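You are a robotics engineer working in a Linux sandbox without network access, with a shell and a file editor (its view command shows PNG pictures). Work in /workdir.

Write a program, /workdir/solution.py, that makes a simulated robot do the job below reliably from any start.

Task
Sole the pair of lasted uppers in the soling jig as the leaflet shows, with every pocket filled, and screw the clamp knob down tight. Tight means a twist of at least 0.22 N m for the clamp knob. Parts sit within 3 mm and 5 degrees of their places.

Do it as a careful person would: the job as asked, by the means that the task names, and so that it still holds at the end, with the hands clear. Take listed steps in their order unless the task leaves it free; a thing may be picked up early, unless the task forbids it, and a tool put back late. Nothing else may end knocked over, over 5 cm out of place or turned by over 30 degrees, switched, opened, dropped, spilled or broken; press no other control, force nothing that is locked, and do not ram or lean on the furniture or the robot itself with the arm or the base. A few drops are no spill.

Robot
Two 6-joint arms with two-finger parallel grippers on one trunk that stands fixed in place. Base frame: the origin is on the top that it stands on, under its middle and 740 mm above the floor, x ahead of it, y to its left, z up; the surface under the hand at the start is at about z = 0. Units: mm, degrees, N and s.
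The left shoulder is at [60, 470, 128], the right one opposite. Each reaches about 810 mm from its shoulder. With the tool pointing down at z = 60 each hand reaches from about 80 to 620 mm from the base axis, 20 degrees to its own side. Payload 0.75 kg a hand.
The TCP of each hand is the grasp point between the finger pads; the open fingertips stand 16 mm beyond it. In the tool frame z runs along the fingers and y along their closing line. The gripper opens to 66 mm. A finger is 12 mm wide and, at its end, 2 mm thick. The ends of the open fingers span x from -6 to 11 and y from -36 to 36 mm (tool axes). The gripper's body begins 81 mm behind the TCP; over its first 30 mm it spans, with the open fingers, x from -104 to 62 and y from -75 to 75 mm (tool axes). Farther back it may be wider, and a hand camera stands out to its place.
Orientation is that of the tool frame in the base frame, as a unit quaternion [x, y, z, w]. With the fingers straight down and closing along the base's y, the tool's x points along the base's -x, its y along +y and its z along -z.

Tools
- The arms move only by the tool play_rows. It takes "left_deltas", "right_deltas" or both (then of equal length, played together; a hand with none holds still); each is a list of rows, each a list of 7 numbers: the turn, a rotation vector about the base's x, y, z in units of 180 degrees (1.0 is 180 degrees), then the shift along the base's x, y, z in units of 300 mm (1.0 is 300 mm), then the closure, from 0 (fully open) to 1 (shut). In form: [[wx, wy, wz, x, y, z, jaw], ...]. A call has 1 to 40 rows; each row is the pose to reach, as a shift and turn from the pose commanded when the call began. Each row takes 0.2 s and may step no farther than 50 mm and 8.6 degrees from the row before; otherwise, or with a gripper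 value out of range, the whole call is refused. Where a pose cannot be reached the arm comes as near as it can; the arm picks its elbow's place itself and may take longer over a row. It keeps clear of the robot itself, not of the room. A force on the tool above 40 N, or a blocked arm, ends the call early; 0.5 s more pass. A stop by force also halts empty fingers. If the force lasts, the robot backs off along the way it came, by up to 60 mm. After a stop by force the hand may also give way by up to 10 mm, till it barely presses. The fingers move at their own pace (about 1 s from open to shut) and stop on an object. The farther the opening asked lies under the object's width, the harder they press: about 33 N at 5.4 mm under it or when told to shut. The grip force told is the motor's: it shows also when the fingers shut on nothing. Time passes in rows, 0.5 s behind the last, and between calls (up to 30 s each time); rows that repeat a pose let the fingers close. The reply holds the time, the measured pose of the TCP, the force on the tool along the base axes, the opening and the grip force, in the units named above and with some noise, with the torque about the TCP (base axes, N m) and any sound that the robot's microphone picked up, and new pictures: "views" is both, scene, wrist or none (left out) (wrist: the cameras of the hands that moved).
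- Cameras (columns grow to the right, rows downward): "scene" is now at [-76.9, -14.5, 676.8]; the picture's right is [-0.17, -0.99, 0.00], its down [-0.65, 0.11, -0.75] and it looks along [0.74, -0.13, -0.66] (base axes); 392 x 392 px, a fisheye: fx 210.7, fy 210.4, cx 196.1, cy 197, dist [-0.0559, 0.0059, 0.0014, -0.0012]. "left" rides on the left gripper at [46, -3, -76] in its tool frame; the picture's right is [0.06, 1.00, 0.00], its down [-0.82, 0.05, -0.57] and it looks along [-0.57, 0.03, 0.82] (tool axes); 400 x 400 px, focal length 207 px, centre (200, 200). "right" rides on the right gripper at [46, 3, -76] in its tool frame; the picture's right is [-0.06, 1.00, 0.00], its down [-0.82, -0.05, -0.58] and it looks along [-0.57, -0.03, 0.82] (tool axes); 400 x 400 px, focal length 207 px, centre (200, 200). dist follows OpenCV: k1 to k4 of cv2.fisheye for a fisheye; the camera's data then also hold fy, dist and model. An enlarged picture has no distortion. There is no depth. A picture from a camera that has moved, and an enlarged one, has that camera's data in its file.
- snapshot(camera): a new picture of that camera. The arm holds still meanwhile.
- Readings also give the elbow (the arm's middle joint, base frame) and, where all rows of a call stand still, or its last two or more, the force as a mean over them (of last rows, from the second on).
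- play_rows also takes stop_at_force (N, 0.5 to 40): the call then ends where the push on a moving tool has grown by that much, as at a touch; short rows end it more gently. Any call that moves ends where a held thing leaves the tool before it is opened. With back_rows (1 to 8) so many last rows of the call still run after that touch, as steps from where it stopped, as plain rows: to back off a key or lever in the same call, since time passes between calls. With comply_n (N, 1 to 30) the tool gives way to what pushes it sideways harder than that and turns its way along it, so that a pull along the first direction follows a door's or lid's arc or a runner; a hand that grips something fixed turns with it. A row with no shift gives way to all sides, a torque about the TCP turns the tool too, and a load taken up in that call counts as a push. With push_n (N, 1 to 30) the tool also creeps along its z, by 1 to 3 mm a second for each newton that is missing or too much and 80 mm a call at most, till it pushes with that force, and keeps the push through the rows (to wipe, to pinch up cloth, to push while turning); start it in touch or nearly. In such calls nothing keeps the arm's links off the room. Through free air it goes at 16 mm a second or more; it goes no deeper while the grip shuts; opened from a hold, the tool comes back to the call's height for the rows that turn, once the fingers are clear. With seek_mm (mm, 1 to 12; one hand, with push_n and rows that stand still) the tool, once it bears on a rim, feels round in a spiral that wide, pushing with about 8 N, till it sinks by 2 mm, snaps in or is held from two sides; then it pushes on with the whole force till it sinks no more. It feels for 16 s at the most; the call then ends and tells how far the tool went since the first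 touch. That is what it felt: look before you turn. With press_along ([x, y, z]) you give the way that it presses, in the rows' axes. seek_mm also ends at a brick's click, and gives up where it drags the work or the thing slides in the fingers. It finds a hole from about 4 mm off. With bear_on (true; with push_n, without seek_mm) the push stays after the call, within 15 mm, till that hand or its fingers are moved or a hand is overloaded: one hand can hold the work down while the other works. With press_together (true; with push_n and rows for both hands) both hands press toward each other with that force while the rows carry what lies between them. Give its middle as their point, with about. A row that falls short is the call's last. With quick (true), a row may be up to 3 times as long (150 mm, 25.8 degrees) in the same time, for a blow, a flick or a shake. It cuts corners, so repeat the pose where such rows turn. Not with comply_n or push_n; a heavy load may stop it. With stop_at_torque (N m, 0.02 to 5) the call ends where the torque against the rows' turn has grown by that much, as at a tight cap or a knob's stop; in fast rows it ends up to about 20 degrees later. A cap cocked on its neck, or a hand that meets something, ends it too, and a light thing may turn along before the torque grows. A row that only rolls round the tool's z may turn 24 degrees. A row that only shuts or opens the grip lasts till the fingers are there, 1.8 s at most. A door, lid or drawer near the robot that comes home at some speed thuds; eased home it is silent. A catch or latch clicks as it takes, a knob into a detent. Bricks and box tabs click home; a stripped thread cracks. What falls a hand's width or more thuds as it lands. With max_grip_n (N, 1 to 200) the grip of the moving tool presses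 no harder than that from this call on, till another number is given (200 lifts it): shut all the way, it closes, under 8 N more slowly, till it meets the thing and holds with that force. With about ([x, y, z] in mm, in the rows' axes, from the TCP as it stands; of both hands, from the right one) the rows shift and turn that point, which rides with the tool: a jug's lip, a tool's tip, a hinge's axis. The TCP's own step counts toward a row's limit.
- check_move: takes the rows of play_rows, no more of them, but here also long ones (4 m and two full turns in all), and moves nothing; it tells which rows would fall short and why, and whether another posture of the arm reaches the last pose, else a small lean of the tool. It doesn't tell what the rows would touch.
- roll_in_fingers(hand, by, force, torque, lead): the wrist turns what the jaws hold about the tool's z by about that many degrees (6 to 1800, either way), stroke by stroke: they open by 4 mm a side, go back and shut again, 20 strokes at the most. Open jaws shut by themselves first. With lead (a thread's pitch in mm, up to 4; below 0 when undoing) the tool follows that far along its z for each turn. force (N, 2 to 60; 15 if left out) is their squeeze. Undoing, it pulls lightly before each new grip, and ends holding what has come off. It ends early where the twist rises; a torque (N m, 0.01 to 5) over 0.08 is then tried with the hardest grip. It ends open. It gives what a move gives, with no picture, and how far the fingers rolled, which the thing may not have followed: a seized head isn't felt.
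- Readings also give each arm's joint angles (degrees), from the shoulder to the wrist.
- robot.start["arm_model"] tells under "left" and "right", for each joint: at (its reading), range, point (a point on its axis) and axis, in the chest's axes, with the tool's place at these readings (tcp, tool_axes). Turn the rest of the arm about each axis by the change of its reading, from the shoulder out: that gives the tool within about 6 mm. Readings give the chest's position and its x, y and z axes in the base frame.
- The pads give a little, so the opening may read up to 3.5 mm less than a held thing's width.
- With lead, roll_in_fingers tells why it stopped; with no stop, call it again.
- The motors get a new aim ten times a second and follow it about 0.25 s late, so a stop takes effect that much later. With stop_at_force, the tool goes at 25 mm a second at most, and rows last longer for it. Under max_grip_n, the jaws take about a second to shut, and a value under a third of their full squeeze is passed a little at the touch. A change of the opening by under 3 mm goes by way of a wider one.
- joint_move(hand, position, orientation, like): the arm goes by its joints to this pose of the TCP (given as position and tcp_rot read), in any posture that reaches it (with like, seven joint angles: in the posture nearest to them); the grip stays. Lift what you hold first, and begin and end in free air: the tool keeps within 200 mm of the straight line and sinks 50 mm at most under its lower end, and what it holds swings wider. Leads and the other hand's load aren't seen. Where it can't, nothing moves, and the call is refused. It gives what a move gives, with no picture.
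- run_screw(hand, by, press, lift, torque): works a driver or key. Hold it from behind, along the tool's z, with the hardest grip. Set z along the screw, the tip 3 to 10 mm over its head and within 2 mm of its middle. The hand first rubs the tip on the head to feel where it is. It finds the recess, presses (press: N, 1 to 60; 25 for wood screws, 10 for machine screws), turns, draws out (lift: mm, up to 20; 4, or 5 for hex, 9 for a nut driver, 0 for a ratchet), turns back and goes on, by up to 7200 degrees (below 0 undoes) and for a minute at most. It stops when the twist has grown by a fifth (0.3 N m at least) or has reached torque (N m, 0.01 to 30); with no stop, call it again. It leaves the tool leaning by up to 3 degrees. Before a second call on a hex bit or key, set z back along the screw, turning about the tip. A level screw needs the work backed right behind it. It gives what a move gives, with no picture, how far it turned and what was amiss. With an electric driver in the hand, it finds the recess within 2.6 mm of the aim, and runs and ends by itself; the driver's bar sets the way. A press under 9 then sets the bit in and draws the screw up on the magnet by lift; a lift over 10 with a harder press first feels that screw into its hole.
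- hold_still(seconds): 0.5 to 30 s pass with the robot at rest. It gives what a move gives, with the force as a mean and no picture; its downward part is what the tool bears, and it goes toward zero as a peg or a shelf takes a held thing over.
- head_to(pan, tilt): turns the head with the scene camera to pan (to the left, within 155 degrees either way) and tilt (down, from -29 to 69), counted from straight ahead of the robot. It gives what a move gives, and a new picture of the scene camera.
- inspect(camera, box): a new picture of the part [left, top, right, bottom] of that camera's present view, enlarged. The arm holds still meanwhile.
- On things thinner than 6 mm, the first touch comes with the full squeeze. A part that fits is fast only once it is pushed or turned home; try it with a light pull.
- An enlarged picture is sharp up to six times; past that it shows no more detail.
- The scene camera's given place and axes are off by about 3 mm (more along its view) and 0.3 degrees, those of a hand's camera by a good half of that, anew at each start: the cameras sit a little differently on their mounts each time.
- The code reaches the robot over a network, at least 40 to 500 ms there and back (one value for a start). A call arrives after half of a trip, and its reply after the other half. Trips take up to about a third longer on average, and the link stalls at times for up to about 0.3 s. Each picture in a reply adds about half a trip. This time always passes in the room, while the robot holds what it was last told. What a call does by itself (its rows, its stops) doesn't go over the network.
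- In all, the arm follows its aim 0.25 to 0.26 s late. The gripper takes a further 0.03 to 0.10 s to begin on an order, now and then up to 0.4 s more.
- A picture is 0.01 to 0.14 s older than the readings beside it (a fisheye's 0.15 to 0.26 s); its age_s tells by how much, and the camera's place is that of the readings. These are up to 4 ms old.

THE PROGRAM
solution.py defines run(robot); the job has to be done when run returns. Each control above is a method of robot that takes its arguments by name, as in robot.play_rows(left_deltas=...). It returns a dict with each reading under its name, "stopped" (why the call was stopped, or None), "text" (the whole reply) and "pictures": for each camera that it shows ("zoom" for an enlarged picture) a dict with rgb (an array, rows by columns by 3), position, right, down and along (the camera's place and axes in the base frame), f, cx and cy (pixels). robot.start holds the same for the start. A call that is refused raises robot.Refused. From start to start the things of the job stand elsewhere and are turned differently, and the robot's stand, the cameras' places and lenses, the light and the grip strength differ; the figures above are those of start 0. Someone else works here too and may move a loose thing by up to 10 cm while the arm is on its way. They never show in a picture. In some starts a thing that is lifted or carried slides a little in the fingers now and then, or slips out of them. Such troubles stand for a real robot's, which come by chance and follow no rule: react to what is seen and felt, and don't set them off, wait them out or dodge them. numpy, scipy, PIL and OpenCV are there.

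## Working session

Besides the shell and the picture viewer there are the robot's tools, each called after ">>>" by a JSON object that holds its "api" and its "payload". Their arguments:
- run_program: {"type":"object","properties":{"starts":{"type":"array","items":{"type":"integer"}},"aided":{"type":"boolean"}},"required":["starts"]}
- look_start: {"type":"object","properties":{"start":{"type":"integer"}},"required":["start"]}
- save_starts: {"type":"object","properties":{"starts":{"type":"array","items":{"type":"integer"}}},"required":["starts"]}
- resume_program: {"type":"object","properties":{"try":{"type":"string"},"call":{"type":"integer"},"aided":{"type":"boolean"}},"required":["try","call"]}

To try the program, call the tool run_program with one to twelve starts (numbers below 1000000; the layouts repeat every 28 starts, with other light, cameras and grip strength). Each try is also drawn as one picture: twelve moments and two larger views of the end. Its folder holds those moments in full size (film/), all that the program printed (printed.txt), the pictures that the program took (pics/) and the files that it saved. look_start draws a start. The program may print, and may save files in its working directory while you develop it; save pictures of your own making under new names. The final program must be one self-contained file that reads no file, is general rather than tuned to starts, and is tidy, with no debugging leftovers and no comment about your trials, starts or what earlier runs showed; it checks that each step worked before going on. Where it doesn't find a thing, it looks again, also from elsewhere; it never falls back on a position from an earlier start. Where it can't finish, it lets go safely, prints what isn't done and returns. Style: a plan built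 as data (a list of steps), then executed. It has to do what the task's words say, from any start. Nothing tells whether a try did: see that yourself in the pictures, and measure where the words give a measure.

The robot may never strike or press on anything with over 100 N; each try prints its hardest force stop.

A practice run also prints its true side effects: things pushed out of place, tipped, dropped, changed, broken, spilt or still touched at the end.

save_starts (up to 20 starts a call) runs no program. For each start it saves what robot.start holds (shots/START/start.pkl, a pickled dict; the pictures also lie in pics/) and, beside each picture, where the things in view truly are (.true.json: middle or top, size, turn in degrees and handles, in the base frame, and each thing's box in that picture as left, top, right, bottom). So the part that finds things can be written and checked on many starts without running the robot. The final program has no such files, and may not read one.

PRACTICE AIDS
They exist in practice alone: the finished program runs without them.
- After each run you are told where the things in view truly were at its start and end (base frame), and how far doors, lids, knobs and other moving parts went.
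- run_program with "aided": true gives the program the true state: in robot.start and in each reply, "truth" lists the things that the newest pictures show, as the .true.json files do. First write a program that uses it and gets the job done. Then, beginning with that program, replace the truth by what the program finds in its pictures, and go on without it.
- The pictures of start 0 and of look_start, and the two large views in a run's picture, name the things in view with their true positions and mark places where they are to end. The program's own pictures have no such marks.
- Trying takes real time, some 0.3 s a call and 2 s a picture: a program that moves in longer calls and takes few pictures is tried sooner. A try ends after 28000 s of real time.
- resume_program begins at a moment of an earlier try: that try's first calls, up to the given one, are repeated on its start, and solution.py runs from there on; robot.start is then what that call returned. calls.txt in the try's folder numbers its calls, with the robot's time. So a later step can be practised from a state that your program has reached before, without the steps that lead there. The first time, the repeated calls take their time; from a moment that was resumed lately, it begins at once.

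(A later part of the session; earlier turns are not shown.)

```bash
cd /workdir; sed -n 1,420p src/g_job.py
```

```text
# ---------------------------------------------------------------- the job

Step = namedtuple('Step', 'action name side kind base seat entry', defaults=[None] * 5)
"""Put a part of a kind on the base at the seat (in the base's frame); it is guided over the last entry mm."""


def soling_plan():
    def pocket(side, centre):
        return shift(centre[0], centre[1] * SIDES[side], MIDSOLE_BED - POCKET_DEPTH)

    def place(side, name, *details):
        return Step('place', f'{side} {name}', side, *details)

    steps = [Step('prepare', 'finding the things')]
    steps += [place(side, 'outsole', OUTSOLE[side], 'jig', shift(2.6, 62 * sign, PLATE_TOP), 6) for side, sign in SIDES.items()]
    steps += [place(side, 'midsole', MIDSOLE[side], f'{side} outsole', shift(z=OUTSOLE_FLOOR), 6) for side in SIDES]
    steps += [place(side, kind.name, kind, f'{side} midsole', pocket(side, centre), POCKET_DEPTH)
              for kind, centre in ((SHANK, SHANK_POCKET), (LIGHT, LIGHT_POCKET)) for side in SIDES]
    steps += [place(side, f'{where} pad', PAD, f'{side} midsole', pocket(side, centre), POCKET_DEPTH)
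              for side in SIDES for where, centre in zip(('heel', 'outer', 'inner'), ROUND_POCKETS)]
    steps += [place(side, 'upper', UPPER[side], f'{side} midsole', shift(z=MIDSOLE_BED), 6) for side in SIDES]
    steps += [place(side, 'cap', CAP, f'{side} upper', shift(NECK[0], NECK[1] * sign, CAP_SEAT), NECK_TOP - CAP_SEAT)
              for side, sign in SIDES.items()]
    steps += [Step('place', 'press bar', None, BAR, 'jig', flat(STUD_X, 0, BAR_SEAT, 90), STUD_TOP - BAR_SEAT),
              Step('place', 'clamp knob', None, KNOB, 'jig', shift(STUD_X, 0, THREAD_START), STUD_TOP - THREAD_START),
              Step('tighten', 'tightening', base='clamp knob'),
              Step('clear_hands', 'clearing the hands')]
    return steps


PLAN = soling_plan()
STROKE, PITCH, TIGHT = 300.0, 1.25, 0.42  # the twist that counts as tight leaves room for the wrist's friction
VANTAGES = ((0, 10, -40), (80, 15, -100), (-60, 22, -60), (-140, 22, -50), (30, 25, -30), (-100, 12, -60), (120, 22, -70),
            (-30, 28, -90), (0, 5, 0), (90, 5, 0), (-90, 5, 0), (180, 5, 0))  # the left hand's yaw, lean and the lean's bearing


def sinks(step):
    """Whether the part goes wholly into a pocket, where the fingertips cannot follow it."""
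    return step.entry == step.kind.height


def proud(part, seat):
    """How far the highest point of a part's lower edge stands above its seat."""
    return carry(inv(seat) @ part.pose(), at_height(part.kind.blocks[0][0], 0))[:, 2].max()


class Job:
    """Carries out the steps of the plan."""

    def __init__(self, robot):
        self.robot, self.belief = robot, Belief()
        self.arms = [Arm(robot, side, self.belief) for side in SIDES]
        self.scene = Scene(robot, self.belief, [step.kind for step in PLAN if step.kind])
        self.placed = {'jig': self.scene.jig}

    # getting about

    def held(self, arm):
        return next((part for part in self.scene.parts if part.known and part.parent is arm), None)

    @staticmethod
    def rest(arm):
        return arm.solve(shift(230, 560 * SIDES[arm.side], 330) @ DOWN)

    def park(self, arm):
        if norm(arm.joints - self.rest(arm)) > 10:
            self.drive(arm, self.rest(arm))

    def drive(self, arm, joints):
        part = self.held(arm)
        points = hand_points(max(arm.gap, FULL_GAP * (1 - arm.closure)))
        if part:
            points = np.vstack([points, carry(part.local(), part.kind.skin)])
        arm.follow(route(arm, self.scene.ground(part), points, joints))

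    @staticmethod
    def rise(arm, height):
        """Go straight up; after a stop, this also makes the commanded pose known again."""
        T = arm.pose()
        stages = [raised(arm, T, T[2, 3] + height * share) for share in np.linspace(0.2, 1, 5)]
        arm.follow([joints for joints in stages if joints is not None] or [arm.joints], learn=arm.synced)
        if not arm.synced:
            arm.jump(arm.joints)

    def travel(self, arm, T, gap=None):
        """Go to T, or as near as the arm reaches, with the other arm out of the way; the fingers go to the gap meanwhile."""
        if gap is not None:
            arm.closure = closure_for(gap)
        for other in self.arms:
            if other is not arm:
                self.park(other)
        joints = raised(arm, T, 0)
        if joints is None:
            raise Trouble('the pose is out of reach')
        self.drive(arm, joints)

    # finding things

    def vantages(self, arm, point, distance):
        """Tool poses, with room all round, from which the hand's camera looks at a point in various ways."""
        sign, ground = SIDES[arm.side], self.scene.ground()
        for yaw, lean, bearing in VANTAGES:
            R = turn('z', sign * bearing) @ turn('y', -lean) @ turn('z', sign * (yaw - bearing)) @ DOWN
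            eye = point - distance * carry(R, [-0.2, 0, 0.98])
            T = shift(*(eye - carry(R, arm.mount()[:3, 3]))) @ R
            if arm.slack(arm.solve(T)) >= 0 and ground.room(carry(shift(z=-20) @ T, hand_points(FULL_GAP))) >= 15:
                yield T

    def nearest_first(self, point):
        return sorted(self.arms, key=lambda arm: norm(arm.shoulder - point))

    def prepare(self, step):
        scene = self.scene
        for arm in self.arms:
            arm.jump(self.rest(arm))
        views = scene.tiles()
        scene.find_fixtures(views)
        scene.find_parts(views, scene.head_camera, ['head'])
        for arm in self.arms:
            self.calibrate(arm)
        self.search()

    def survey(self):
        """Find the loose parts anew; those that lie elsewhere than before may have fallen, and need a closer look."""
        scene = self.scene
        lying_about = [part for part in scene.loose() if not part.known or part.parent is None]
        before = [(part.kind, part.middle()) for part in lying_about if part.known and not part.unsure]
        for part in lying_about:
            part.known = False
        scene.find_parts(scene.tiles(), scene.head_camera, ['head'])
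        self.search()
        for part in lying_about:
            part.unsure = part.known and (part.middle()[2] > 1 or all(
                norm(part.middle() - middle) > 10 for kind, middle in before if kind is part.kind))

    def search(self):
        """Look with the hands' cameras for the parts that the head does not see."""
        scene = self.scene
        corners = [carry(scene.leaflet.pose(), [110, y, 0]) for y in (-260, 260)]
        others = [np.array([x, y * sign, 0]) for x, y in ((420, 500), (380, 260), (120, 200)) for sign in (-1, 1)]
        for point in corners + [carry(scene.jig.pose(), [0, y, 20]) for y in (-60, 60)] + others:
            if not scene.missing():
                break
            arm = self.nearest_first(point)[0]
            for T in islice(self.vantages(arm, point, 330), 1):
                self.travel(arm, T, FULL_GAP)
                scene.find_parts([arm.view()], lambda view, values: arm.camera(values), arm.groups)

    def examine(self, part):
        """Look from several sides at a part that may lie aslant or on something."""
        T = part.pose() if part.parent else self.scene.ground(part).resting(part.kind, levelled(part.pose()))
        part.put(T, free(4, 6))
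        point = part.middle()
        for arm, T in islice(((arm, T) for arm in self.nearest_first(point) for T in self.vantages(arm, point, 210)), 3):
            self.travel(arm, T, FULL_GAP)
            self.observe(arm, [part], search=20)
        if part.middle()[2] < 2.5 and tilt_of(part.pose()) < 200 / part.kind.length:
            part.put(levelled(part.pose()), lying(1, 1))
        part.unsure = False

    def calibrate(self, arm):
        """Learn the arm's errors from looks at the jig in various postures."""
        jig, count = self.scene.jig, 0
        for T in self.vantages(arm, carry(jig.pose(), [0, 10 * SIDES[arm.side], 10]), 330):
            self.travel(arm, T)
            view = arm.view()
            if not count:
                self.fit_mount(arm, view)
            rolls = [{(arm.groups[0], 5): roll} for roll in ((0,) if count else (-5, 0, 5))]
            fit = self.scene.look(arm, view, [jig], 24 if count else 40, rolls, (10, 5, 3, 2), near=0)
            if fit.score[jig] > 0.5:
                self.belief.accept(fit)
                count += 1
            if count == 5:
                break
        if count < 2:
            raise Trouble(f'the {arm.side} hand does not see the jig')

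    def fit_mount(self, arm, view):
        def layout_from(values):
            return [(view, FINGERS[s], inv(arm.mount(values)) @ shift(y=s * arm.gap / 2), True) for s in (-1, 1)]

        depths = [{(arm.groups[2], 2): z} for z in (-6, -3, 0, 3, 6)]
        self.belief.accept(self.belief.fit(arm.groups[2:], layout_from, guesses=depths))

    def observe(self, arm, focus, search=0, least=0.4):
        """Look at these things with the hand's camera and take in what is seen."""
        view, fits = arm.view(), []
        for reach in sorted({search, 10, 30}):
            fits.append(self.scene.look(arm, view, focus, reach))
            if fits[-1].score[focus[0]] > 0.72:
                break
        fit = max(fits, key=lambda fit: fit.score[focus[0]] - fit.surprise / 100)
        if fit.score[focus[0]] < least:
            raise Trouble(f'the {focus[0].kind.name} is not where it should be')
        self.belief.accept(fit)
        return fit

    def step_back(self, arm):
        """Move the hand so that its camera sees aslant what lies below the fingers."""
        T, ground = arm.pose(), self.scene.ground()
        back = unit(T[:3, 0] * [1, 1, 0])
        for way, lift in ((60, 0), (60, 25), (35, 0)):
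            goal = shift(*(way * back)) @ shift(z=lift) @ T
            if arm.slack(arm.solve(goal)) >= 0 and ground.room(carry(goal, hand_points(FULL_GAP))) >= 8:
                return self.travel(arm, goal, FULL_GAP)

    # picking and placing

    def candidates(self, step):
        """The loose parts that suit a step. One that has fallen on something comes first; else each side keeps to its own."""
        parts = [part for part in self.scene.loose(step.kind) if part.known]
        if not parts:
            raise Trouble(f'no {step.kind.name} is in sight')
        for part in parts:
            if part.unsure:
                self.examine(part)
        count = sum(other.kind is step.kind and other.side == step.side and other.name not in self.placed for other in PLAN)
        perched = [part for part in parts if part.middle()[2] > 2.5]
        return perched or sorted(parts, key=lambda part: -SIDES.get(step.side, 0) * part.pose()[1, 3])[:count]

    def choose(self, step):
        """The part for a step, how to move it, and a spot on the table if it has to be set down on the way."""
        target = shift(z=step.entry + 0.6 - step.kind.grips[0].tips if sinks(step) else 0) @ self.placed[step.base].pose() @ step.seat
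        holds = [Hold(arm, grasp) for arm in self.arms for grasp in grasps(step.kind)]
        exact = [hold for hold in holds if hold.grasp.cost < ROUGH]
        options = []
        for part in self.candidates(step):
            ground = self.scene.ground(part)
            places = stations(exact, ground, step.kind, target, step.entry + 6)
            choice = best_choice(exact, stations(exact, ground, step.kind, part.pose()), places)
            options.append((choice.cost, part, choice, None))
            if choice.cost > 14:
                cost, first_leg, spot = relay(holds, ground, part, exact, places)
                options.append((max(14, cost - 4), part, first_leg, spot))
        cost, *best = min(options, key=lambda option: option[0])
        if cost == np.inf:
            raise Trouble(f'the {step.kind.name} cannot be reached')
        return best

    def pick(self, part, choice):
        arm, grasp, kind = choice.arm, choice.grasp, part.kind

        def goal(height):
            return part.pose() @ shift(z=height) @ turn('z', choice.pick_turn) @ grasp.tool

        room = self.scene.ground(part).room(carry(goal(0), hand_points(grasp.width + 5)))
        above = kind.height + 7 - carry(grasp.tool, hand_points(grasp.width + 12))[:, 2].min()
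        self.travel(arm, goal(above + 60), grasp.width + 5 + np.clip(room - 1, 0, 7))
        part.loosen(lying(3, 3))
        self.observe(arm, [part], search=20)
        arm.go(goal(above))
        part.loosen(lying(1, 1))
        self.observe(arm, [part])
        arm.settle(goal(above), 1.5, 4, 2)
        arm.go(goal(1), 4)
        arm.settle(goal(1), 2.5, 1.4, 2)
        arm.set_gap(0)
        if not grasp.width - 4.5 < arm.gap < grasp.width + 4:
            raise Trouble(f'the fingers did not close on the {kind.name}')
        found, pivot = inv(arm.pose()) @ part.pose() @ turn('z', choice.pick_turn), grasp.tool @ shift(*FINGERTIP.mean(0))
        miss = untwist(inv(pivot) @ grasp.tool @ found @ pivot) * [1, 0, 1, 0.5, 1, 0]
        about = np.clip(kind.length / 60, 0.7, 2)
        part.put(inv(grasp.tool) @ pivot @ twist(miss) @ inv(pivot), [1.2, 0.7, 1.2, about, about, about], arm, pivot)
        part.width = grasp.width
        arm.go(shift(z=25) @ arm.pose(), 8)

    def lay_down(self, part, spot):
        """Set a held part on the table, and let go."""
        arm = part.parent
        goal = spot @ inv(part.local())
        self.travel(arm, shift(z=30) @ goal)
        arm.go(shift(z=-4) @ goal, 4, learn=False)
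        arm.set_gap(part.width + 9)
        part.put(spot, lying(2, 2))
        self.rise(arm, 45)

    def insert(self, part, choice, step):
        """Work a held part into its seat, and let go."""
        arm, base, entry = choice.arm, self.placed[step.base], step.entry
        seat = step.seat @ turn('z', choice.place_turn)

        def goal(height):
            return shift(z=height) @ base.pose() @ seat @ inv(part.local())

        def observe(slide):
            part.loosen(free(slide, slide * part.kind.length / 100))
            self.observe(arm, [part, base])

        self.travel(arm, goal(entry + 30))
        if base is not self.scene.jig:
            base.loosen(lying(0.3, 0.3))
        observe(1.0)
        lead = np.zeros(3)
        for attempt in range(8):
            arm.go(goal(entry + 5), 8)
            observe(0.5)
            stop = entry - carry(inv(part.local()), FINGERTIP)[:, 2].min() if sinks(step) else 0.0
            heights = entry + 2, max(entry - 6, stop - 1), stop - 2.5
            arm.wiggle_in(*(shift(*lead) @ goal(height) for height in heights), min(1.6 + 0.2 * attempt, 2.2), 3 if stop else 4)
            observe(0.0 if stop else 0.5)
            miss = (part.pose() - base.pose() @ seat)[:3, 3]
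            print('   miss', untwist(inv(base.pose() @ seat) @ part.pose()).round(1), 'proud', round(miss[2] - stop if stop else proud(part, base.pose() @ seat), 1), 'stop', round(stop, 1), arm.force)
            if stop and np.hypot(max(miss[2] - stop, 0) / 2.0, norm(miss[:2]) / 2.2) < 1:
                break
            if not stop and proud(part, base.pose() @ seat) < 0.52 * entry:
                break
            lead[:2] -= np.clip(0.5 * miss[:2], -1.5, 1.5)
        else:
            raise Trouble(f'the {part.kind.name} does not go into its place')
        arm.set_gap(part.width + 5)
        part.put(seat, [0.6, 0.6, 2.5, 2, 2, 1.5], base)
        part.unsure = True

    def check_by_touch(self, part, choice):
        """Press a part down into its pocket with the fingertips, which must then be level with the pocket's rim."""
        arm, base, kind = choice.arm, part.parent, part.kind

        def goal(height):
            return base.pose() @ part.before @ shift(z=kind.height - kind.grips[0].tips + height) @ choice.grasp.tool

        def touch():
            self.observe(arm, [base])
            return carry(inv(base.pose() @ part.before) @ arm.pose(), FINGERTIP)[:, 2].min() - kind.height

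        arm.go(goal(14), 6)
        arm.set_gap(1)
        for attempt in range(2):
            arm.wiggle_in(goal(7), goal(2), goal(-2.5), 1.0 + attempt, 3)
            height = touch()
            print('   touch', round(height, 1), arm.force)
            arm.go(goal(30), 8)
            if abs(height) < 2.0:
                return
        raise Trouble(f'the {kind.name} is not flush with its pocket')

    def check_by_sight(self, part, choice, step):
        arm = choice.arm
        self.rise(arm, 30)
        self.step_back(arm)
        self.observe(arm, [part], least=0.3)
        print('   rests', self.belief[part.name].round(1), round(proud(part, part.parent.pose() @ part.before), 1))
        if proud(part, part.parent.pose() @ part.before) > max(4.0, 0.3 * step.entry):
            raise Trouble(f'the {part.kind.name} is not down in its place')

    def place(self, step):
        part, choice, spot = self.choose(step)
        if spot is not None:
            self.pick(part, choice)
            self.lay_down(part, spot @ turn('z', choice.place_turn))
            part, choice, spot = self.choose(step)
            if spot is not None:
                raise Trouble(f'the {step.kind.name} still lies awkwardly')
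        self.pick(part, choice)
        self.insert(part, choice, step)
        if sinks(step):
            self.check_by_touch(part, choice)
        else:
            self.check_by_sight(part, choice, step)
        part.put(part.before @ twist(self.belief[part.name] * [1, 1, 0, 0, 0, 1]), [0.4, 0.4, 0.2, 0.1, 0.1, 0.3], part.parent)
        part.done, self.placed[step.name] = True, part

    # tightening

    def wrench(self, knob):
        """The arm and the tool's pose, in the knob's frame, from which the last joint has a long stroke about its axis."""
        for lean in range(9):
            for arm in self.nearest_first(knob.middle()):
                way = carry(inv(knob.pose()), arm.shoulder)
                tool = shift(z=11) @ turn('z', np.degrees(np.arctan2(way[1], way[0]))) @ turn('y', lean) @ DOWN @ shift(z=-11)
                if min(arm.slack(arm.solve(shift(z=z) @ knob.pose() @ tool @ turn('z', 90))) for z in (0, 10)) >= 2:
                    roll = arm.solve(knob.pose() @ tool)[5] * arm.sense[5]
                    return arm, tool @ turn('z', -STROKE / 2 - roll)
        raise Trouble('the knob is out of reach')

    def tighten(self, step):
        knob = self.placed[step.base]
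        arm, tool = self.wrench(knob)
        print('  wrench', arm.side, np.degrees(np.arccos(-tool[2, 2])))
        width = knob.width
        self.travel(arm, shift(z=22) @ knob.pose() @ tool, width + 12)
        total = 0
        for stroke in range(14):
            knob.loosen([0, 0, 0.5, 0, 0, 0])
            self.observe(arm, [knob], least=0.3)
            arm.go(knob.pose() @ tool, 4)
            arm.settle(knob.pose() @ tool, 1.2, 1.5, 3)
            arm.set_gap(0)
            if not width - 4.5 < arm.gap < width + 2.5:
                raise Trouble('the fingers did not close on the knob')
            first, tight = arm.joints[5], False
            try:
                arm.roll(STROKE, 6, stop_at_torque=0.12)
            except Trouble:
                print('   stop at', total + abs(arm.joints[5] - first), arm.twist)
                for _ in range(60):
                    if arm.twist > TIGHT or arm.joints[5] * arm.sense[5] > 168:
                        break
                    arm.roll(3, 1.5)
                    print(f'   tw {abs(arm.joints[5] - first):.1f} lag {abs(arm.aim[5] - arm.joints[5]):.1f} {arm.twist:.2f} gap {arm.gap}')
                tight = arm.twist > TIGHT
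            turned = abs(arm.joints[5] - first)
            total += turned
            print('   stroke', round(total), round(arm.twist, 2), (arm.pose()[:3, 3] - knob.pose()[:3, 3]).round(1), knob.pose()[2, 3].round(1))
            arm.set_gap(width + 12)
            knob.before = shift(z=-PITCH * turned / 360) @ knob.before
            if tight:
                self.rise(arm, 30)
                self.step_back(arm)
                knob.loosen([0, 0, 2, 0, 0, 0])
                self.observe(arm, [knob], least=0.3)
                print('   tight', knob.pose()[2, 3].round(1))
                self.placed[step.name] = knob
                return
            if not arm.synced:
                self.rise(arm, 30)
            arm.follow(between(arm, arm.joints, arm.solve(shift(z=4) @ knob.pose() @ tool)))
        raise Trouble('the knob does not get tight')
```

```bash
cd /workdir; sed -n 420,470p src/g_job.py; cat src/f_plan.py; cat t_dev.py; cat mk.py; cat S.py
```

```text
        raise Trouble('the knob does not get tight')

    # when something goes wrong

    def empty_hand(self, arm):
        """Get a hand empty and up in free air, from whatever state."""
        part = self.held(arm)
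        if part and arm.gap < part.width - 5:
            part.known, part = False, None
        if not part and arm.closure == 1:
            arm.set_gap(arm.gap + 8)
        if arm.pose()[2, 3] < 200 or not arm.synced:
            self.rise(arm, 45)
        if part:
            ground, points = self.scene.ground(part), hand_points(part.width + 9)
            spots = [spot @ turn('z', t) for spot in free_spots(ground, part.kind, (220, 0.5 * arm.shoulder[1])) for t in part.kind.turns]
            self.lay_down(part, min(spots, key=lambda spot: station_cost(arm, ground, points, spot @ inv(part.local()), 30)))

    def clear_hands(self, step=None):
        for arm in self.arms:
            self.empty_hand(arm)
        for arm in self.arms:
            self.park(arm)

    def carry_out(self, step):
        """Do a step; after a mishap, take stock and begin it again."""
        for attempt in range(6):
            try:
                if attempt and self.scene.leaflet.known:
                    self.clear_hands()
                    self.survey()
                getattr(self, step.action)(step)
                return True
            except (Trouble, self.robot.Refused) as trouble:
                print(f'{step.name}: {trouble}')
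        return False


def run(robot):
    job = Job(robot)
    for number, step in enumerate(PLAN):
        if not job.carry_out(step):
            print('Not done:', ', '.join(step.name for step in PLAN[number:-1]))
            if job.scene.leaflet.known:
                job.carry_out(PLAN[-1])
            return


# ---------------------------------------------------------------- choosing grips and ways

Grasp = namedtuple('Grasp', 'tool width cost')
Hold = namedtuple('Hold', 'arm grasp')
Choice = namedtuple('Choice', 'cost arm grasp pick_turn place_turn')
LEANS, CANTS = (0, -6, 6, -12, 12, -20, 20, -28, 28, -36, 36), (0, -8, 8, -15, 15, -22, 22)


@cache
def grasps(kind):
    """The tool poses, in a kind's own frame, that it can be held with: leaning about the closing line, or canted across it."""
    result = []
    for grip, lean, cant in product(kind.grips, LEANS, CANTS[:1] if kind.turns == ANY_TURN else CANTS):
        drop = grip.width * np.tan(np.radians(abs(cant)))
        lower_tip = min(grip.tips, kind.height - 2.2 - drop)
        if lower_tip >= 2.2:
            R = turn('z', grip.yaw) @ DOWN @ turn('x', cant) @ turn('y', lean)
            tips = carry(R, FINGERTIP)
            tool = shift(grip.x, grip.y, lower_tip + drop / 2) @ shift(*-tips.mean(0)[:2], -tips[:, 2].min()) @ R
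            result.append(Grasp(tool, grip.width, grip.cost + (lean / 15) ** 2 + (ROUGH + (cant / 10) ** 2 if cant else 0)))
    return result


def station_cost(arm, ground, points, T, rise):
    """How awkward it is for the tool to come down to T from that much higher."""
    slack = arm.slack(arm.solve(T))
    if slack < 0:
        return np.inf
    room = ground.room(carry(T, points))
    if room < 0:
        return np.inf
    slack = min(slack, arm.slack(arm.solve(shift(z=rise) @ T)))
    return 12 / (1 + room) + 20 / (4 + slack) if slack >= 0 else np.inf


def stations(holds, ground, kind, T, rise=30):
    """For each hold of a part at T: its least cost over the part's turns, and that turn."""
    result = []
    for arm, grasp in holds:
        points = hand_points(grasp.width + 5)
        result.append(min((station_cost(arm, ground, points, T @ turn('z', t) @ grasp.tool, rise), t) for t in kind.turns))
    return result


def best_choice(holds, picks, places):
    return min((Choice(grasp.cost + pick[0] + place[0], arm, grasp, pick[1], place[1])
                for (arm, grasp), pick, place in zip(holds, picks, places)), key=lambda choice: choice.cost)


def cheapest(holds, entries, count=4):
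    """The few holds that suit a station best, and their entries."""
    return zip(*sorted(zip(holds, entries), key=lambda pair: pair[0].grasp.cost + pair[1][0])[:count])


def free_spots(ground, kind, near):
    """Some poses near a point at which a part can lie on the table with room all round."""
    grid = sorted(((x, y) for x in range(110, 440, 30) for y in range(-420, 421, 30)), key=lambda p: norm(np.subtract(p, near)))
    yaws = [0] if kind.turns == ANY_TURN else range(0, 360 // len(kind.turns), 45)
    margin = skin(prism(grown(kind.blocks[0][0], 6), 1, 3), 6)
    spots = (flat(x, y, 0, yaw) for x, y in grid for yaw in yaws)
    return list(islice((spot for spot in spots if ground.room(carry(spot, margin)) >= 11), 12 * len(yaws)))


def relay(holds, ground, part, final_holds, places):
    """The best way to move a part to a free spot from which it can be put in its place: (cost, choice, spot)."""
    kind, best = part.kind, (np.inf, None, None)
    first, picks = cheapest(holds, stations(holds, ground, kind, part.pose()))
    second, places = cheapest(final_holds, places)
    for spot in free_spots(ground, kind, (200, (first[0].arm.shoulder[1] + second[0].arm.shoulder[1]) * 0.3)):
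        choice = best_choice(first, picks, stations(first, ground, kind, spot))
        onward = best_choice(second, stations(second, ground, kind, spot), places)
        best = min(best, (choice.cost + onward.cost, choice, spot), key=lambda entry: entry[0])
    return best


def raised(arm, T, height, pull=0.0):
    """The joints for the tool at least this high above T, drawn toward the shoulder as far as it takes."""
    toward = np.r_[unit(arm.shoulder[:2] - T[:2, 3]), 0]
    for extra in range(0, 200, 10):
        joints = arm.solve(shift(*(toward * (pull + extra))) @ shift(z=max(0.0, height - T[2, 3])) @ T)
        if arm.slack(joints) >= -2:
            return joints
    return None


def between(arm, a, b):
    """Evenly spaced joints from a (left out) to b."""
    tools = [arm.forward(a + (b - a) * share) for share in np.linspace(0, 1, 7)]
    steps = np.array([untwist(inv(one) @ other) for one, other in zip(tools, tools[1:])])
    count = int(6 * max(norm(steps[:, :3]).max() / 38, norm(steps[:, 3:]).max() / 7)) + 1
    return [a + (b - a) * (k + 1) / count for k in range(count)]


def route(arm, ground, points, goal):
    """The lowest way to these joints on which the points (tool frame) keep clear of everything."""
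    start, end = arm.pose(), arm.pose(joints=goal)
    ends = [carry(T, points[::40]) for T in (start, end)]
    best, lowest = (-np.inf, None), min(start[2, 3], end[2, 3])
    ways = [(height, pull) for height in (0, 90, 120, 150, 180, 215, 250, 300) for pull in (0, 70, 150) if not 0 < height < lowest]
    for height, pull in sorted(ways, key=lambda way: way[0] + way[1]):
        corners = [arm.joints, raised(arm, start, height, pull), raised(arm, end, height, pull), goal]
        if any(corner is None for corner in corners):
            continue
        path = [joints for a, b in zip(corners, corners[1:]) if norm(a - b) > 0.3 for joints in between(arm, a, b) + [b]] or [goal]
        spare = 0.0
        for a, b in zip([arm.joints] + path, path):
            for share in (0.33, 0.67, 1.0):
                T = arm.pose(joints=a + (b - a) * share)
                away = min(norm(carry(T, points[::40]) - there).max() for there in ends)
                need = np.clip((away - 12) / 4, 0, 15)
                if need:
                    spare = min(spare, ground.room(carry(shift(z=-need) @ T, points)) - min(need, 11))
            if spare <= best[0]:
                break
        if spare > -1:
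            return path
        best = max(best, (spare, path), key=lambda entry: entry[0])
    if best[0] < -7:
        raise Trouble('there is no clear way')
    return best[1]
import pickle, time, traceback, copy, builtins
_OUT = []
def print(*a, **k):
    _OUT.append(' '.join(map(str, a)))
np.set_printoptions(precision=2, suppress=True, linewidth=200)
LOG, STATE, _look, _run, _tiles = [], dict(step='prep', n=0), Scene.look, run, Scene.tiles
def _draw(fit, view, text):
    im = cv2.resize(np.clip(view.rgb[..., ::-1], 0, 255).astype(np.uint8), None, fx=1.5, fy=1.5, interpolation=cv2.INTER_CUBIC)
    for e, (f, w) in zip(fit.edges, fit.picks):
        for u, k in zip(e.pixels, w):
            cv2.circle(im, tuple(np.round(((u + .5) * 1.5 - .5) * 16).astype(int)), 14, (0, 255, 0) if k > .4 else (0, 0, 255), -1, cv2.LINE_AA, 4)
    cv2.putText(im, text, (3, 14), 0, .5, (0, 255, 255))
    return im
def look(self, arm, view, focus, *a, **k):
    fit = _look(self, arm, view, focus, *a, **k); STATE['n'] += 1; n = STATE['n']
    txt = ' '.join(f'{t.name[-11:]}:{fit.score[t]:.2f}/{fit.count[t]:.0f}' for t in focus)
    d = untwist(inv(arm.pose()) @ arm.pose(fit.values))
    if VERBOSE: print(f'  L{n} {txt} sur {fit.surprise:.1f} arm {d[:3].round(1)} own {(fit.values[focus[0].name] - self.belief[focus[0].name]).round(1)}')
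    cv2.imwrite(f'L{n:03d}.jpg', _draw(fit, view, f'{n} {STATE["step"]} {txt}'))
    LOG.append(dict(n=n, step=STATE['step'], view={**view.__dict__, 'rgb': view.rgb.astype(np.uint8)}, cam=arm.camera(fit.values), tool=arm.pose(fit.values), gap=arm.gap, side=arm.side, joints=arm.joints,
                    focus=[t.name for t in focus], things={t.name: (t.kind.name, t.pose(fit.values)) for t in self.things()}))
    return fit
def tiles(self):
    v = _tiles(self); LOG.append(dict(n=-1, tiles=[{**t.__dict__, 'rgb': t.rgb.astype(np.uint8)} for t in v])); return v
Scene.look, Scene.tiles = look, tiles
def _wrap(cls, name, after):
    old = getattr(cls, name)
    def new(self, *a, **k):
        r = old(self, *a, **k); after(self, r, *a, **k); return r
    setattr(cls, name, new)
_wrap(Arm, 'set_gap', lambda s, r, g: print(f'  gap {g:.1f} -> {s.gap} {s.grip}N z {s.pose()[2,3]:.1f} F {s.force}'))
_wrap(Job, 'choose', lambda s, r, step, *a: print(f'  choice {r[0].name} {r[0].pose()[:2,3].round()} {r[1].arm.side} cost {r[1].cost:.1f} w {r[1].grasp.width:.0f} lean {np.degrees(np.arccos(min(1,-r[1].grasp.tool[2,2]))):.0f}', 'RELAY' if r[2] is not None else ''))
def _known(s, r, views, *a):
    print('  found: missing', [p.name for p in s.missing()], 'raised', [(p.name, *p.middle().round().tolist()) for p in s.loose() if p.known and p.middle()[2] > 1])
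    if len(views) == 1: STATE['n'] += 1; cv2.imwrite(f'L{STATE["n"]:03d}.jpg', views[0].rgb[..., ::-1].astype(np.uint8)); LOG.append(dict(n=-2, view={**views[0].__dict__, 'rgb': views[0].rgb.astype(np.uint8)}, cam=a[0](views[0], s.belief))); print(f'  L{STATE["n"]} search')
_wrap(Scene, 'find_parts', _known)
_wrap(Job, 'examine', lambda s, r, p: print('  examined', p.name, p.middle().round(1), round(yaw_of(p.pose())), 'tilt', round(tilt_of(p.pose()), 1), s.belief.deviation(p.name)))
class Counting:
    def __init__(s, r): s.r, s.start, s.Refused, s.calls, s.clock = r, r.start, r.Refused, 0, 0
    def __getattr__(s, name):
        def f(**k):
            rep = getattr(s.r, name)(**k); s.calls += 1; s.clock = rep.get('clock', s.clock)
            for key in rep:
                if 'sound' in key or 'hear' in key: print('  SOUND', rep[key])
            if rep.get('stopped'): print('  STOP', name, rep['stopped'])
            return rep
        return f
STOP, TOURS, RESUME, MOVES, VERBOSE = None, (), None, False, True
def _go(s, r, goal, step=25.0, **k):
    if MOVES and step <= 8: print('    go', step, (s.pose()[:3, 3] - goal[:3, 3]).round(1), untwist(s.pose() @ inv(goal))[3:].round(1))
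_wrap(Arm, 'go', _go)
def dump(job):
    nm = lambda p: None if p is None else getattr(p, 'name', None) or p.side
    return dict(belief=job.belief.__dict__, calls=job.robot.calls, placed={k: v.name for k, v in job.placed.items()},
                arms=[{k: v for k, v in a.__dict__.items() if k not in ('robot', 'belief', 'reply')} for a in job.arms],
                things={t.name: {**{k: v for k, v in t.__dict__.items() if k not in ('belief', 'kind')}, 'parent': nm(t.parent)} for t in [job.scene.jig, job.scene.leaflet] + job.scene.parts})
def restore(robot, d):
    init = Arm.__init__
    def fake(self, robot, side, belief): self.__dict__.update(d['arms'][side == 'right']); self.robot, self.belief = robot, belief
    Arm.__init__ = fake; job = Job(robot); Arm.__init__ = init
    job.belief.__dict__.update(d['belief']); T = {t.name: t for t in [job.scene.jig, job.scene.leaflet] + job.scene.parts}; T.update({a.side: a for a in job.arms})
    for n, v in d['things'].items(): T[n].__dict__.update(v); T[n].parent = T.get(v['parent'])
    job.placed = {k: T[v] for k, v in d['placed'].items()}
    return job
def tour(job, step):
    part = job.placed[step.name]; STATE['step'] = 'tour ' + step.name; ground = job.scene.ground()
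    for side in ('left', 'right'):
        arm = job.arms[side == 'right']; sign = SIDES[side]; arm.closure = 0.0; n = 0
        c = carry(job.scene.jig.pose(), [-10, 50 * sign, part.pose()[2, 3] + part.kind.height / 2])
        for yaw, lean, bearing, dist in ((0, 5, 0, 200), (90, 10, -90, 200), (-90, 25, -90, 210), (170, 10, -30, 200), (-140, 30, -40, 220), (40, 35, -50, 210), (-40, 20, -40, 190), (130, 25, -60, 220)):
            R = turn('z', sign * bearing) @ turn('y', -lean) @ turn('z', sign * (yaw - bearing)) @ DOWN
            for extra in (0, 30, 60):
                T = shift(*(c - (dist + extra) * carry(R, [-0.12, 0, 0.99]) - carry(R, arm.mount()[:3, 3]))) @ R
                if arm.slack(arm.solve(T)) < 0 or ground.room(carry(shift(z=-10) @ T, hand_points(FULL_GAP))) < 11: continue
                try: job.travel(arm, T); job.observe(arm, [job.scene.jig], least=0.0)
                except Trouble as e: print(e)
                break
def _step(name):
    old = getattr(Job, name)
    def new(self, step):
        STATE['step'] = step.name; print(f'== {step.name} call {self.robot.calls} t {self.robot.clock:.0f}')
        if step.name == STOP: raise SystemExit
        r = old(self, step)
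        if step.name in TOURS: tour(self, step)
        return r
    setattr(Job, name, new)
for _n in {s.action for s in PLAN} - {'clear_hands'}: _step(_n)
def run(robot):
    robot = Counting(robot); t0 = time.time()
    try:
        if RESUME:
            d = pickle.loads(__import__('base64').b64decode(RESUME)); robot.calls = d['calls']; job = restore(robot, d)
            if 'EXPERIMENT' in globals(): EXPERIMENT(job)
            else:
                for step in PLAN:
                    if step.name not in job.placed and not job.carry_out(step): break
                job.clear_hands()
        else: _run(robot)
    except SystemExit: pass
    except Exception: print('CRASH', traceback.format_exc())
    print('END calls', robot.calls, 't', robot.clock, 'real', round(time.time() - t0))
    pickle.dump(LOG, open('log.pkl', 'wb')); open('out.txt', 'w').write('\n'.join(_OUT) + '\n')
    builtins.print('\n'.join(l[-300:] for l in _OUT if not l.startswith((' ', '==')))[-700:])
import sys,glob
# mk.py [extra file | python statement]... -> solution.py from src/*.py
s=''.join(open(f).read() for f in sorted(glob.glob('src/*.py')))
import base64
for e in sys.argv[1:]: s+='\nRESUME='+repr(base64.b64encode(open(e,'rb').read()))+'\n' if e.endswith('.pkl') else '\n\n'+(open(e).read() if e.endswith('.py') else e+'\n')
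open('solution.py','w').write(s); compile(s,'solution.py','exec'); print(len(s.splitlines()),'lines')
import sys,glob,re
# S.py run: one line per step
for f in sorted(glob.glob(f'/workdir/runs/{sys.argv[1]}*/out.txt')):
    print(f.split('/')[-2]); cur=''; last=0
    for l in open(f):
        l=l.rstrip()
        if l.startswith('=='):
            if cur and (len(sys.argv)<3 or re.search(sys.argv[2],cur)): print(cur)
            cur=re.sub(r' call (\d+) t .*',r' c\1',l[3:]).replace('left','L').replace('right','R')
        elif 'choice' in l: cur+=' '+re.sub(r'.*\] (.)\w+ cost (\S+) w (\d+) lean (\d+)',r'\1 \2 w\3 l\4',l)
        elif l.startswith('   miss'): cur+=' |'+re.sub(r'\s+',' ',l[8:l.index('proud')+10])
        elif l.startswith('   rests'): cur+=' R'+re.sub(r'\s+',' ',l[9:])
        elif l.startswith('   touch'): cur+=' T'+l.split()[1]
        elif l.startswith('  L'): m=re.match(r'  L(\d+)',l); last=m.group(1)
        elif not l.startswith(('  gap','   tw','   stroke','  STOP','   stop','  found: missing [] raised []')): cur+=f' !!L{last} '+l[-90:]
    print(cur)
```

```bash
cd /workdir; cat src/e_scene.py
```

```text
# ---------------------------------------------------------------- where things are

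class Thing:
    """Something in the scene. It rides on its parent (an arm or another thing), or lies on the table."""

    def __init__(self, belief, name, kind):
        self.belief, self.name, self.kind = belief, name, kind
        self.parent, self.known, self.done, self.unsure, self.width = None, False, False, False, 0.0

    def put(self, T, spread, parent=None, pivot=np.eye(4)):
        """Take it to be at T in its parent's frame, give or take the spread about the pivot."""
        self.parent, self.known, self.before, self.after = parent, True, T @ pivot, inv(pivot)
        self.belief.reset(self.name, spread)

    def local(self, values=None):
        return self.before @ twist((values or self.belief)[self.name]) @ self.after

    def pose(self, values=None):
        return self.local(values) if self.parent is None else self.parent.pose(values) @ self.local(values)

    def middle(self):
        return carry(self.pose(), self.kind.middle)

    def shapes(self):
        return self.kind.sunk if self.done else self.kind.shapes

    def lineage(self):
        return [self] + (self.parent.lineage() if isinstance(self.parent, Thing) else [])

    def loosen(self, spread):
        self.belief.loosen(self.name, spread)


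def lying(across, yaw):
    """The spread of something that lies flat."""
    return [across, across, 0.1, 0.05, 0.05, yaw]


def free(along, about):
    return [along] * 3 + [about] * 3


class Ground:
    """The height of everything on the table, and the same widened by several margins."""

    CORNER, SIZE = np.array([-200, -850]), np.array([1100, 1700])
    MARGINS = (0, 1, 2, 3, 4, 6, 8, 11, 15)

    def __init__(self, blocks):
        level = np.zeros(self.SIZE, np.uint8)
        for outline, height in sorted(blocks, key=lambda block: block[1]):
            corners = np.round((outline - self.CORNER)[:, ::-1] * 8).astype(np.int32)
            cv2.fillPoly(level, [corners], int(np.clip(height, 0, 255)), shift=3)
        levels = [level]
        for step in np.diff(self.MARGINS):
            shape = cv2.MORPH_RECT if len(levels) == 2 else cv2.MORPH_ELLIPSE
            levels.append(cv2.dilate(levels[-1], cv2.getStructuringElement(shape, (2 * step + 1,) * 2)))
        self.levels = np.dstack(levels)

    def under(self, points):
        i, j = np.clip(np.round(points[:, :2] - self.CORNER).astype(int), 0, self.SIZE - 1).T
        return self.levels[i, j]

    def room(self, points):
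        """The widest margin that all these points keep; -1 if one of them strikes something."""
        clear = np.all(self.under(points) <= np.minimum(points[:, 2:], 254), 0).sum()
        return self.MARGINS[clear - 1] if clear else -1

    def resting(self, kind, T):
        """How a kind comes to lie if it is let down over the flat pose T."""
        heights = self.under(carry(T, kind.feet))[:, 0].astype(float)
        if not heights.any():
            return T
        plane = np.c_[kind.feet[:, :2], np.ones(len(heights))]
        ahead, aside, height = linprog([0, 0, 1], -plane, -heights, bounds=[(-0.5, 0.5), (-0.5, 0.5), (0, None)]).x
        return T @ twist([0, 0, height, *np.degrees(np.arctan([aside, -ahead])), 0])

    def landing(self, kind, eye, x, y, yaw):
        """The lowest resting pose of a kind whose patch shows, from the eye, as if it lay on the table at x, y."""
        for lift in (*range(0, 40, 4), *range(40, 160, 12)):
            xy = eye[:2] + ([x, y] - eye[:2]) * (1 - lift / (eye[2] - kind.patch[1]))
            T = self.resting(kind, flat(*xy, 0, yaw) @ shift(*-kind.middle))
            if carry(T, kind.middle)[2] <= lift + 2:
                break
        return T


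class Overhead:
    """Pictures from one place, laid on the table's plane, in tints relative to the table's own."""

    STEP, CORNER, SIZE = 2.0, np.array([-60, -680]), (440, 680)

    def __init__(self, views, cameras, screens):
        self.eye = cameras[0][:3, 3]
        points = at_height(self.CORNER + self.STEP * np.indices(self.SIZE).reshape(2, -1).T, 0)
        rgb, inside = np.zeros((*self.SIZE, 3), np.float32), np.zeros(self.SIZE)
        for view, camera in zip(views, cameras):
            seen = carry(inv(camera), points)
            pixels = view.pixels(seen).reshape(*self.SIZE, 2)
            depth = np.minimum(pixels, view.size - 1 - pixels).min(2) * (seen[:, 2] > 20).reshape(self.SIZE)
            better = depth > inside
            rgb[better], inside[better] = view.colours(pixels)[better], depth[better]
        valid = (inside > 0).astype(np.uint8)
        for points in screens:
            cv2.fillConvexPoly(valid, cv2.convexHull(self.cells(points)[:, ::-1].astype(np.int32)), 0)
        table = np.median(rgb[valid > 0], 0)
        tint = np.log((np.where(valid[..., None], rgb, table) + 8) / (table + 8))
        red, blue = tint[..., 0] - tint[..., 1], tint[..., 2] - tint[..., 1]
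        self.hue, self.saturation = np.degrees(np.arctan2(blue, red)), np.hypot(red, blue)
        level = tint.mean(2)
        around = cv2.medianBlur(np.clip(128 + 100 * level, 0, 255).astype(np.uint8), 61) / 100 - 1.28
        self.brightness = level - np.clip(around, -0.3, 0.3)
        slope = np.hypot(*np.gradient(cv2.GaussianBlur(level, (0, 0), 0.8)))
        self.relief = cv2.erode(cv2.dilate(slope, np.ones((7, 7))), np.ones((13, 13)))

    def cells(self, points):
        """Where points in the room show in the grid."""
        below = self.eye[:2] + (points[:, :2] - self.eye[:2]) * self.eye[2] / np.maximum(self.eye[2] - points[:, 2:], 20)
        return (below - self.CORNER) / self.STEP

    def places(self, kind, count):
        """The likeliest (x, y, yaw) for the patch of a kind's colour."""
        colour, (outline, height) = kind.colour, kind.patch
        mask = (self.brightness > colour.brightness[0]) & (self.brightness < colour.brightness[1]) & (self.relief >= colour.relief)
        if colour.hue is None:
            mask &= self.saturation < colour.saturation
        else:
            mask &= (self.saturation > colour.saturation) & (np.abs(wrap(self.hue - colour.hue)) < 20)
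        nearer = 1 - height / self.eye[2]
        outline = (outline - kind.middle[:2]) / nearer / self.STEP
        half = int(norm(outline).max()) + 9
        yaws = [0] if kind.turns == ANY_TURN else range(0, 180, 12)
        answers = []
        for yaw in yaws:
            inner = np.zeros((2 * half + 1,) * 2, np.float32)
            cv2.fillPoly(inner, [np.round(outline @ turn('z', -yaw)[:2, :2] + half)[:, ::-1].astype(np.int32)], 1)
            ring = cv2.dilate(inner, np.ones((15, 15))) - cv2.dilate(inner, np.ones((7, 7)))
            answers.append(cv2.filter2D(mask.astype(np.float32), -1, inner / inner.sum() - ring / ring.sum()))
        best, which = np.max(answers, 0), np.argmax(answers, 0)
        found = []
        while len(found) < count and best.max() > 0.12:
            i, j = np.unravel_index(best.argmax(), best.shape)
            xy = self.eye[:2] + (self.CORNER + self.STEP * np.array([i, j]) - self.eye[:2]) * nearer
            if abs(xy[1]) < np.interp(xy[0], [0, 60, 150, 220], [380, 380, 540, 640]) and norm(xy) > 55:
                found.append((*xy, yaws[which[i, j]]))
            cv2.circle(best, (int(j), int(i)), int(0.8 * (half - 9)) + 5, 0, -1)
        return found


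def fisheye_pixels(picture, points):
    lens = np.array([[picture['f'], 0, picture['cx']], [0, picture['fy'], picture['cy']], [0, 0, 1.0]])
    seen = carry(inv(View(picture).given), points)[None]
    return cv2.fisheye.projectPoints(seen, np.zeros(3), np.zeros(3), lens, np.array(picture['dist'], float))[0][0]


def in_sight(view, camera, thing):
    seen = carry(inv(camera) @ thing.pose(), thing.kind.shapes[0].points)
    pixels = view.pixels(seen)
    return np.any((seen[:, 2] > 20) & np.all((pixels > -30) & (pixels < view.size + 30), 1))


class Scene:
    """The jig, the leaflet and the parts, as the cameras find them."""

    WALL = 330.0

    def __init__(self, robot, belief, kinds):
        self.robot, self.belief = robot, belief
        self.jig, self.leaflet = Thing(belief, 'jig', JIG), Thing(belief, 'leaflet', LEAFLET)
        self.parts = [Thing(belief, f'{kind.name} {number}', kind) for number, kind in enumerate(kinds)]
        self.tilts = cycle((60, 57, 63))
        belief.reset('head', [3, 3, 4, 0.3, 0.3, 0.3])

    def things(self):
        return [thing for thing in [self.jig, self.leaflet] + self.parts if thing.known]

    def loose(self, kind=None):
        return [part for part in self.parts if not part.done and kind in (None, part.kind)]

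    def missing(self):
        return [part for part in self.loose() if not part.known]

    def ground(self, without=None):
        blocks = [(circle(52), 20), (circle(36), 255), (rectangle(400, 1700, self.jig.pose()[0, 3] + self.WALL + 200), 255)]
        for y in (-470, 470):
            blocks += [(circle(106, 16, 60, y)[1::2], 6), (circle(70, 16, 60, y), 170)]
        for thing in self.things():
            if thing is not without:
                T = thing.pose()
                blocks += [(carry(T, at_height(outline, 0))[:, :2], T[2, 3] + height + 0.3) for outline, height in thing.kind.blocks]
        return Ground(blocks)

    # from the head

    def tiles(self):
        """Enlarged pictures of the whole table."""
        picture = self.robot.head_to(pan=0, tilt=next(self.tilts))['pictures']['scene']
        views = []
        for x in (170, 520):
            for y in (-370, 0, 370):
                corners = fisheye_pixels(picture, at_height(rectangle(370, 390, x, y), 0))
                middle, half = (corners.min(0) + corners.max(0)) / 2, np.ptp(corners, axis=0).max() / 2
                box = [int(v) for v in (*(middle - half), *(middle + half))]
                views.append(View(self.robot.inspect(camera='scene', box=box)['pictures']['zoom']))
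        return views

    @staticmethod
    def head_camera(view, values):
        return view.given @ twist(values['head'])

    def match(self, kind, views, camera_of, start, spread, search=0, reaches=(6, 3, 2)):
        """Lay a kind on the edges near a flat pose: the pose found, and the fit."""
        backs = [inv(camera_of(view, self.belief)) for view in views]

        def layout_of(x):
            T = start @ flat(x[0], x[1], 0, x[2])
            return [(view, shape, back @ T, True) for view, back in zip(views, backs) for shape in kind.shapes]

        x, information = np.zeros(3), prior(spread)
        if search:
            x, _ = coarse_fit(layout_of, x, information + prior(1e3, 1e3, 0.1), search)
        fit = Fit(layout_of, x, information, reaches)
        return start @ flat(fit.x[0], fit.x[1], 0, fit.x[2]), fit

    def settle_in(self, thing, T, views, camera_of, groups):
        """Enter a thing that was found at T into the belief."""
        thing.put(T, lying(20, 10))
        self.belief.accept(self.belief.fit(groups + [thing.name], lambda values: [
            (view, shape, inv(camera_of(view, values)) @ thing.pose(values), True)
            for view in views for shape in thing.kind.shapes], (2,)))
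        thing.loosen(lying(0.6, 0.2 if thing is self.jig else 1.5))

    def find_fixtures(self, views):
        def best(thing, views, starts, spread, search):
            found = [self.match(thing.kind, views, self.head_camera, start, spread, search, (10, 5, 3, 2)) for start in starts]
            T, fit = max(found, key=lambda pair: np.dot(pair[1].scores, pair[1].counts))
            if fit.merit < 0.45:
                raise Trouble(f'the {thing.name} was not found')
            self.settle_in(thing, T, views, self.head_camera, [])

        best(self.jig, views[4:5], [flat(370, 0, 0, yaw) for yaw in range(-12, 13, 4)], [80, 80, 8], 120)
        behind = [self.jig.pose() @ shift(x, y) for x in (130, 142, 160) for y in range(-120, 121, 15)]
        best(self.leaflet, views[3:], behind, [30, 60, 4], 0)

    def screens(self):
        """Points round each of the things whose colours could be taken for a part's."""
        tall = [self.leaflet] + [part for part in self.loose() if part.known and part.kind.height > 50]
        arcs = [carry(self.jig.pose(), prism(outline, PLATE_TOP, top)) for outline, top in JIG.blocks[2:]]
        return arcs + [carry(thing.pose(), np.vstack([shape.points for shape in thing.kind.shapes])) for thing in tall]

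    def find_parts(self, views, camera_of, groups):
        """Look for the missing parts, the tall ones first."""
        cameras = [camera_of(view, self.belief) for view in views]
        for tall in (True, False):
            batch = [part for part in self.missing() if (part.kind.height > 50) == tall]
            overhead, ground, sightings = Overhead(views, cameras, self.screens()), self.ground(), []
            for kind in dict.fromkeys(part.kind for part in batch):
                for place in overhead.places(kind, sum(part.kind.colour == kind.colour for part in self.parts) + 2):
                    sightings.append((*self.sighting(kind, place, ground, views, cameras, camera_of), kind))
            for score, T, view, kind in sorted(sightings, key=lambda sighting: -sighting[0]):
                wanted = [part for part in batch if part.kind is kind and not part.known]
                eye, top = cameras[0][:3, 3], kind.middle + [0, 0, kind.patch[1]]
                rivals = [carry(part.pose(), part.kind.middle + [0, 0, part.kind.patch[1]]) for part in self.parts
                          if part.known and (not part.done or part.kind.colour == kind.colour)]
                if score > 0.5 and wanted and all(norm(np.cross(unit(carry(T, top) - eye), rival - eye)) > 9 for rival in rivals):
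                    self.settle_in(wanted[0], T, [view], camera_of, groups)

    def sighting(self, kind, place, ground, views, cameras, camera_of):
        """How well a kind fits round a patch of its colour, its pose there, and the view that shows it."""
        x, y, yaw = place
        centred = [np.abs(view.pixels(carry(inv(camera), [[x, y, kind.patch[1]]]))[0] - view.size / 2).max()
                   for view, camera in zip(views, cameras)]
        view, eye = views[np.argmin(centred)], cameras[0][:3, 3]
        extra = range(0, 360, 24) if kind.height > 50 else {1: HALF_TURN, 2: (0, 45, 90, 135)}.get(len(kind.turns), (0,))
        found = [self.match(kind, [view], camera_of, ground.landing(kind, eye, x, y, yaw + e), [8, 8, 12], 10) for e in extra]
        T, _ = max(found, key=lambda pair: pair[1].merit)
        found += [self.match(kind, [view], camera_of, T @ offset, [8, 8, 12])
                  for offset in (shift(), shift(x=-4), shift(x=4), shift(y=-3), shift(y=3))]
        T, fit = max(found, key=lambda pair: pair[1].merit)
        return fit.merit, T, view

    # from a hand

    def look(self, arm, view, focus, search=0, guesses=({},), reaches=(8, 4, 2), near=130):
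        """Fit the things in focus, their neighbours and the fingers to a picture of the hand's camera.

        The fit has a score and a count of edge samples for each thing.
        """
        camera = arm.camera()
        others = [thing for thing in self.things() if thing not in focus and in_sight(view, camera, thing)]
        centre = arm.pose()[:2, 3]
        tracked = focus + [thing for thing in others if thing is self.jig or
                           thing is not self.leaflet and norm(thing.pose()[:2, 3] - centre) < near]
        covers = [thing for thing in others if thing not in tracked]
        fingers = [(FINGERS[side], shift(y=side * arm.gap / 2)) for side in (-1, 1)]

        def layout_from(values):
            back, hand = inv(arm.camera(values)), inv(arm.mount(values))
            return ([(view, shape, T, thing in tracked) for thing in tracked + covers
                     for T in [back @ thing.pose(values)] for shape in thing.shapes()]
                    + [(view, shape, hand @ T, False) for shape, T in fingers])

        names = list(dict.fromkeys(member.name for thing in tracked for member in thing.lineage()))
        fit = self.belief.fit(arm.groups + names, layout_from, reaches, search, guesses)
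        owners = np.array([number for number, thing in enumerate(tracked) for _ in thing.shapes()])
        counts, hits = (np.bincount(owners, weights) for weights in (fit.counts, np.multiply(fit.counts, fit.scores)))
        fit.count, fit.score = dict(zip(tracked, counts)), dict(zip(tracked, hits / np.maximum(counts, 1)))
        return fit
```

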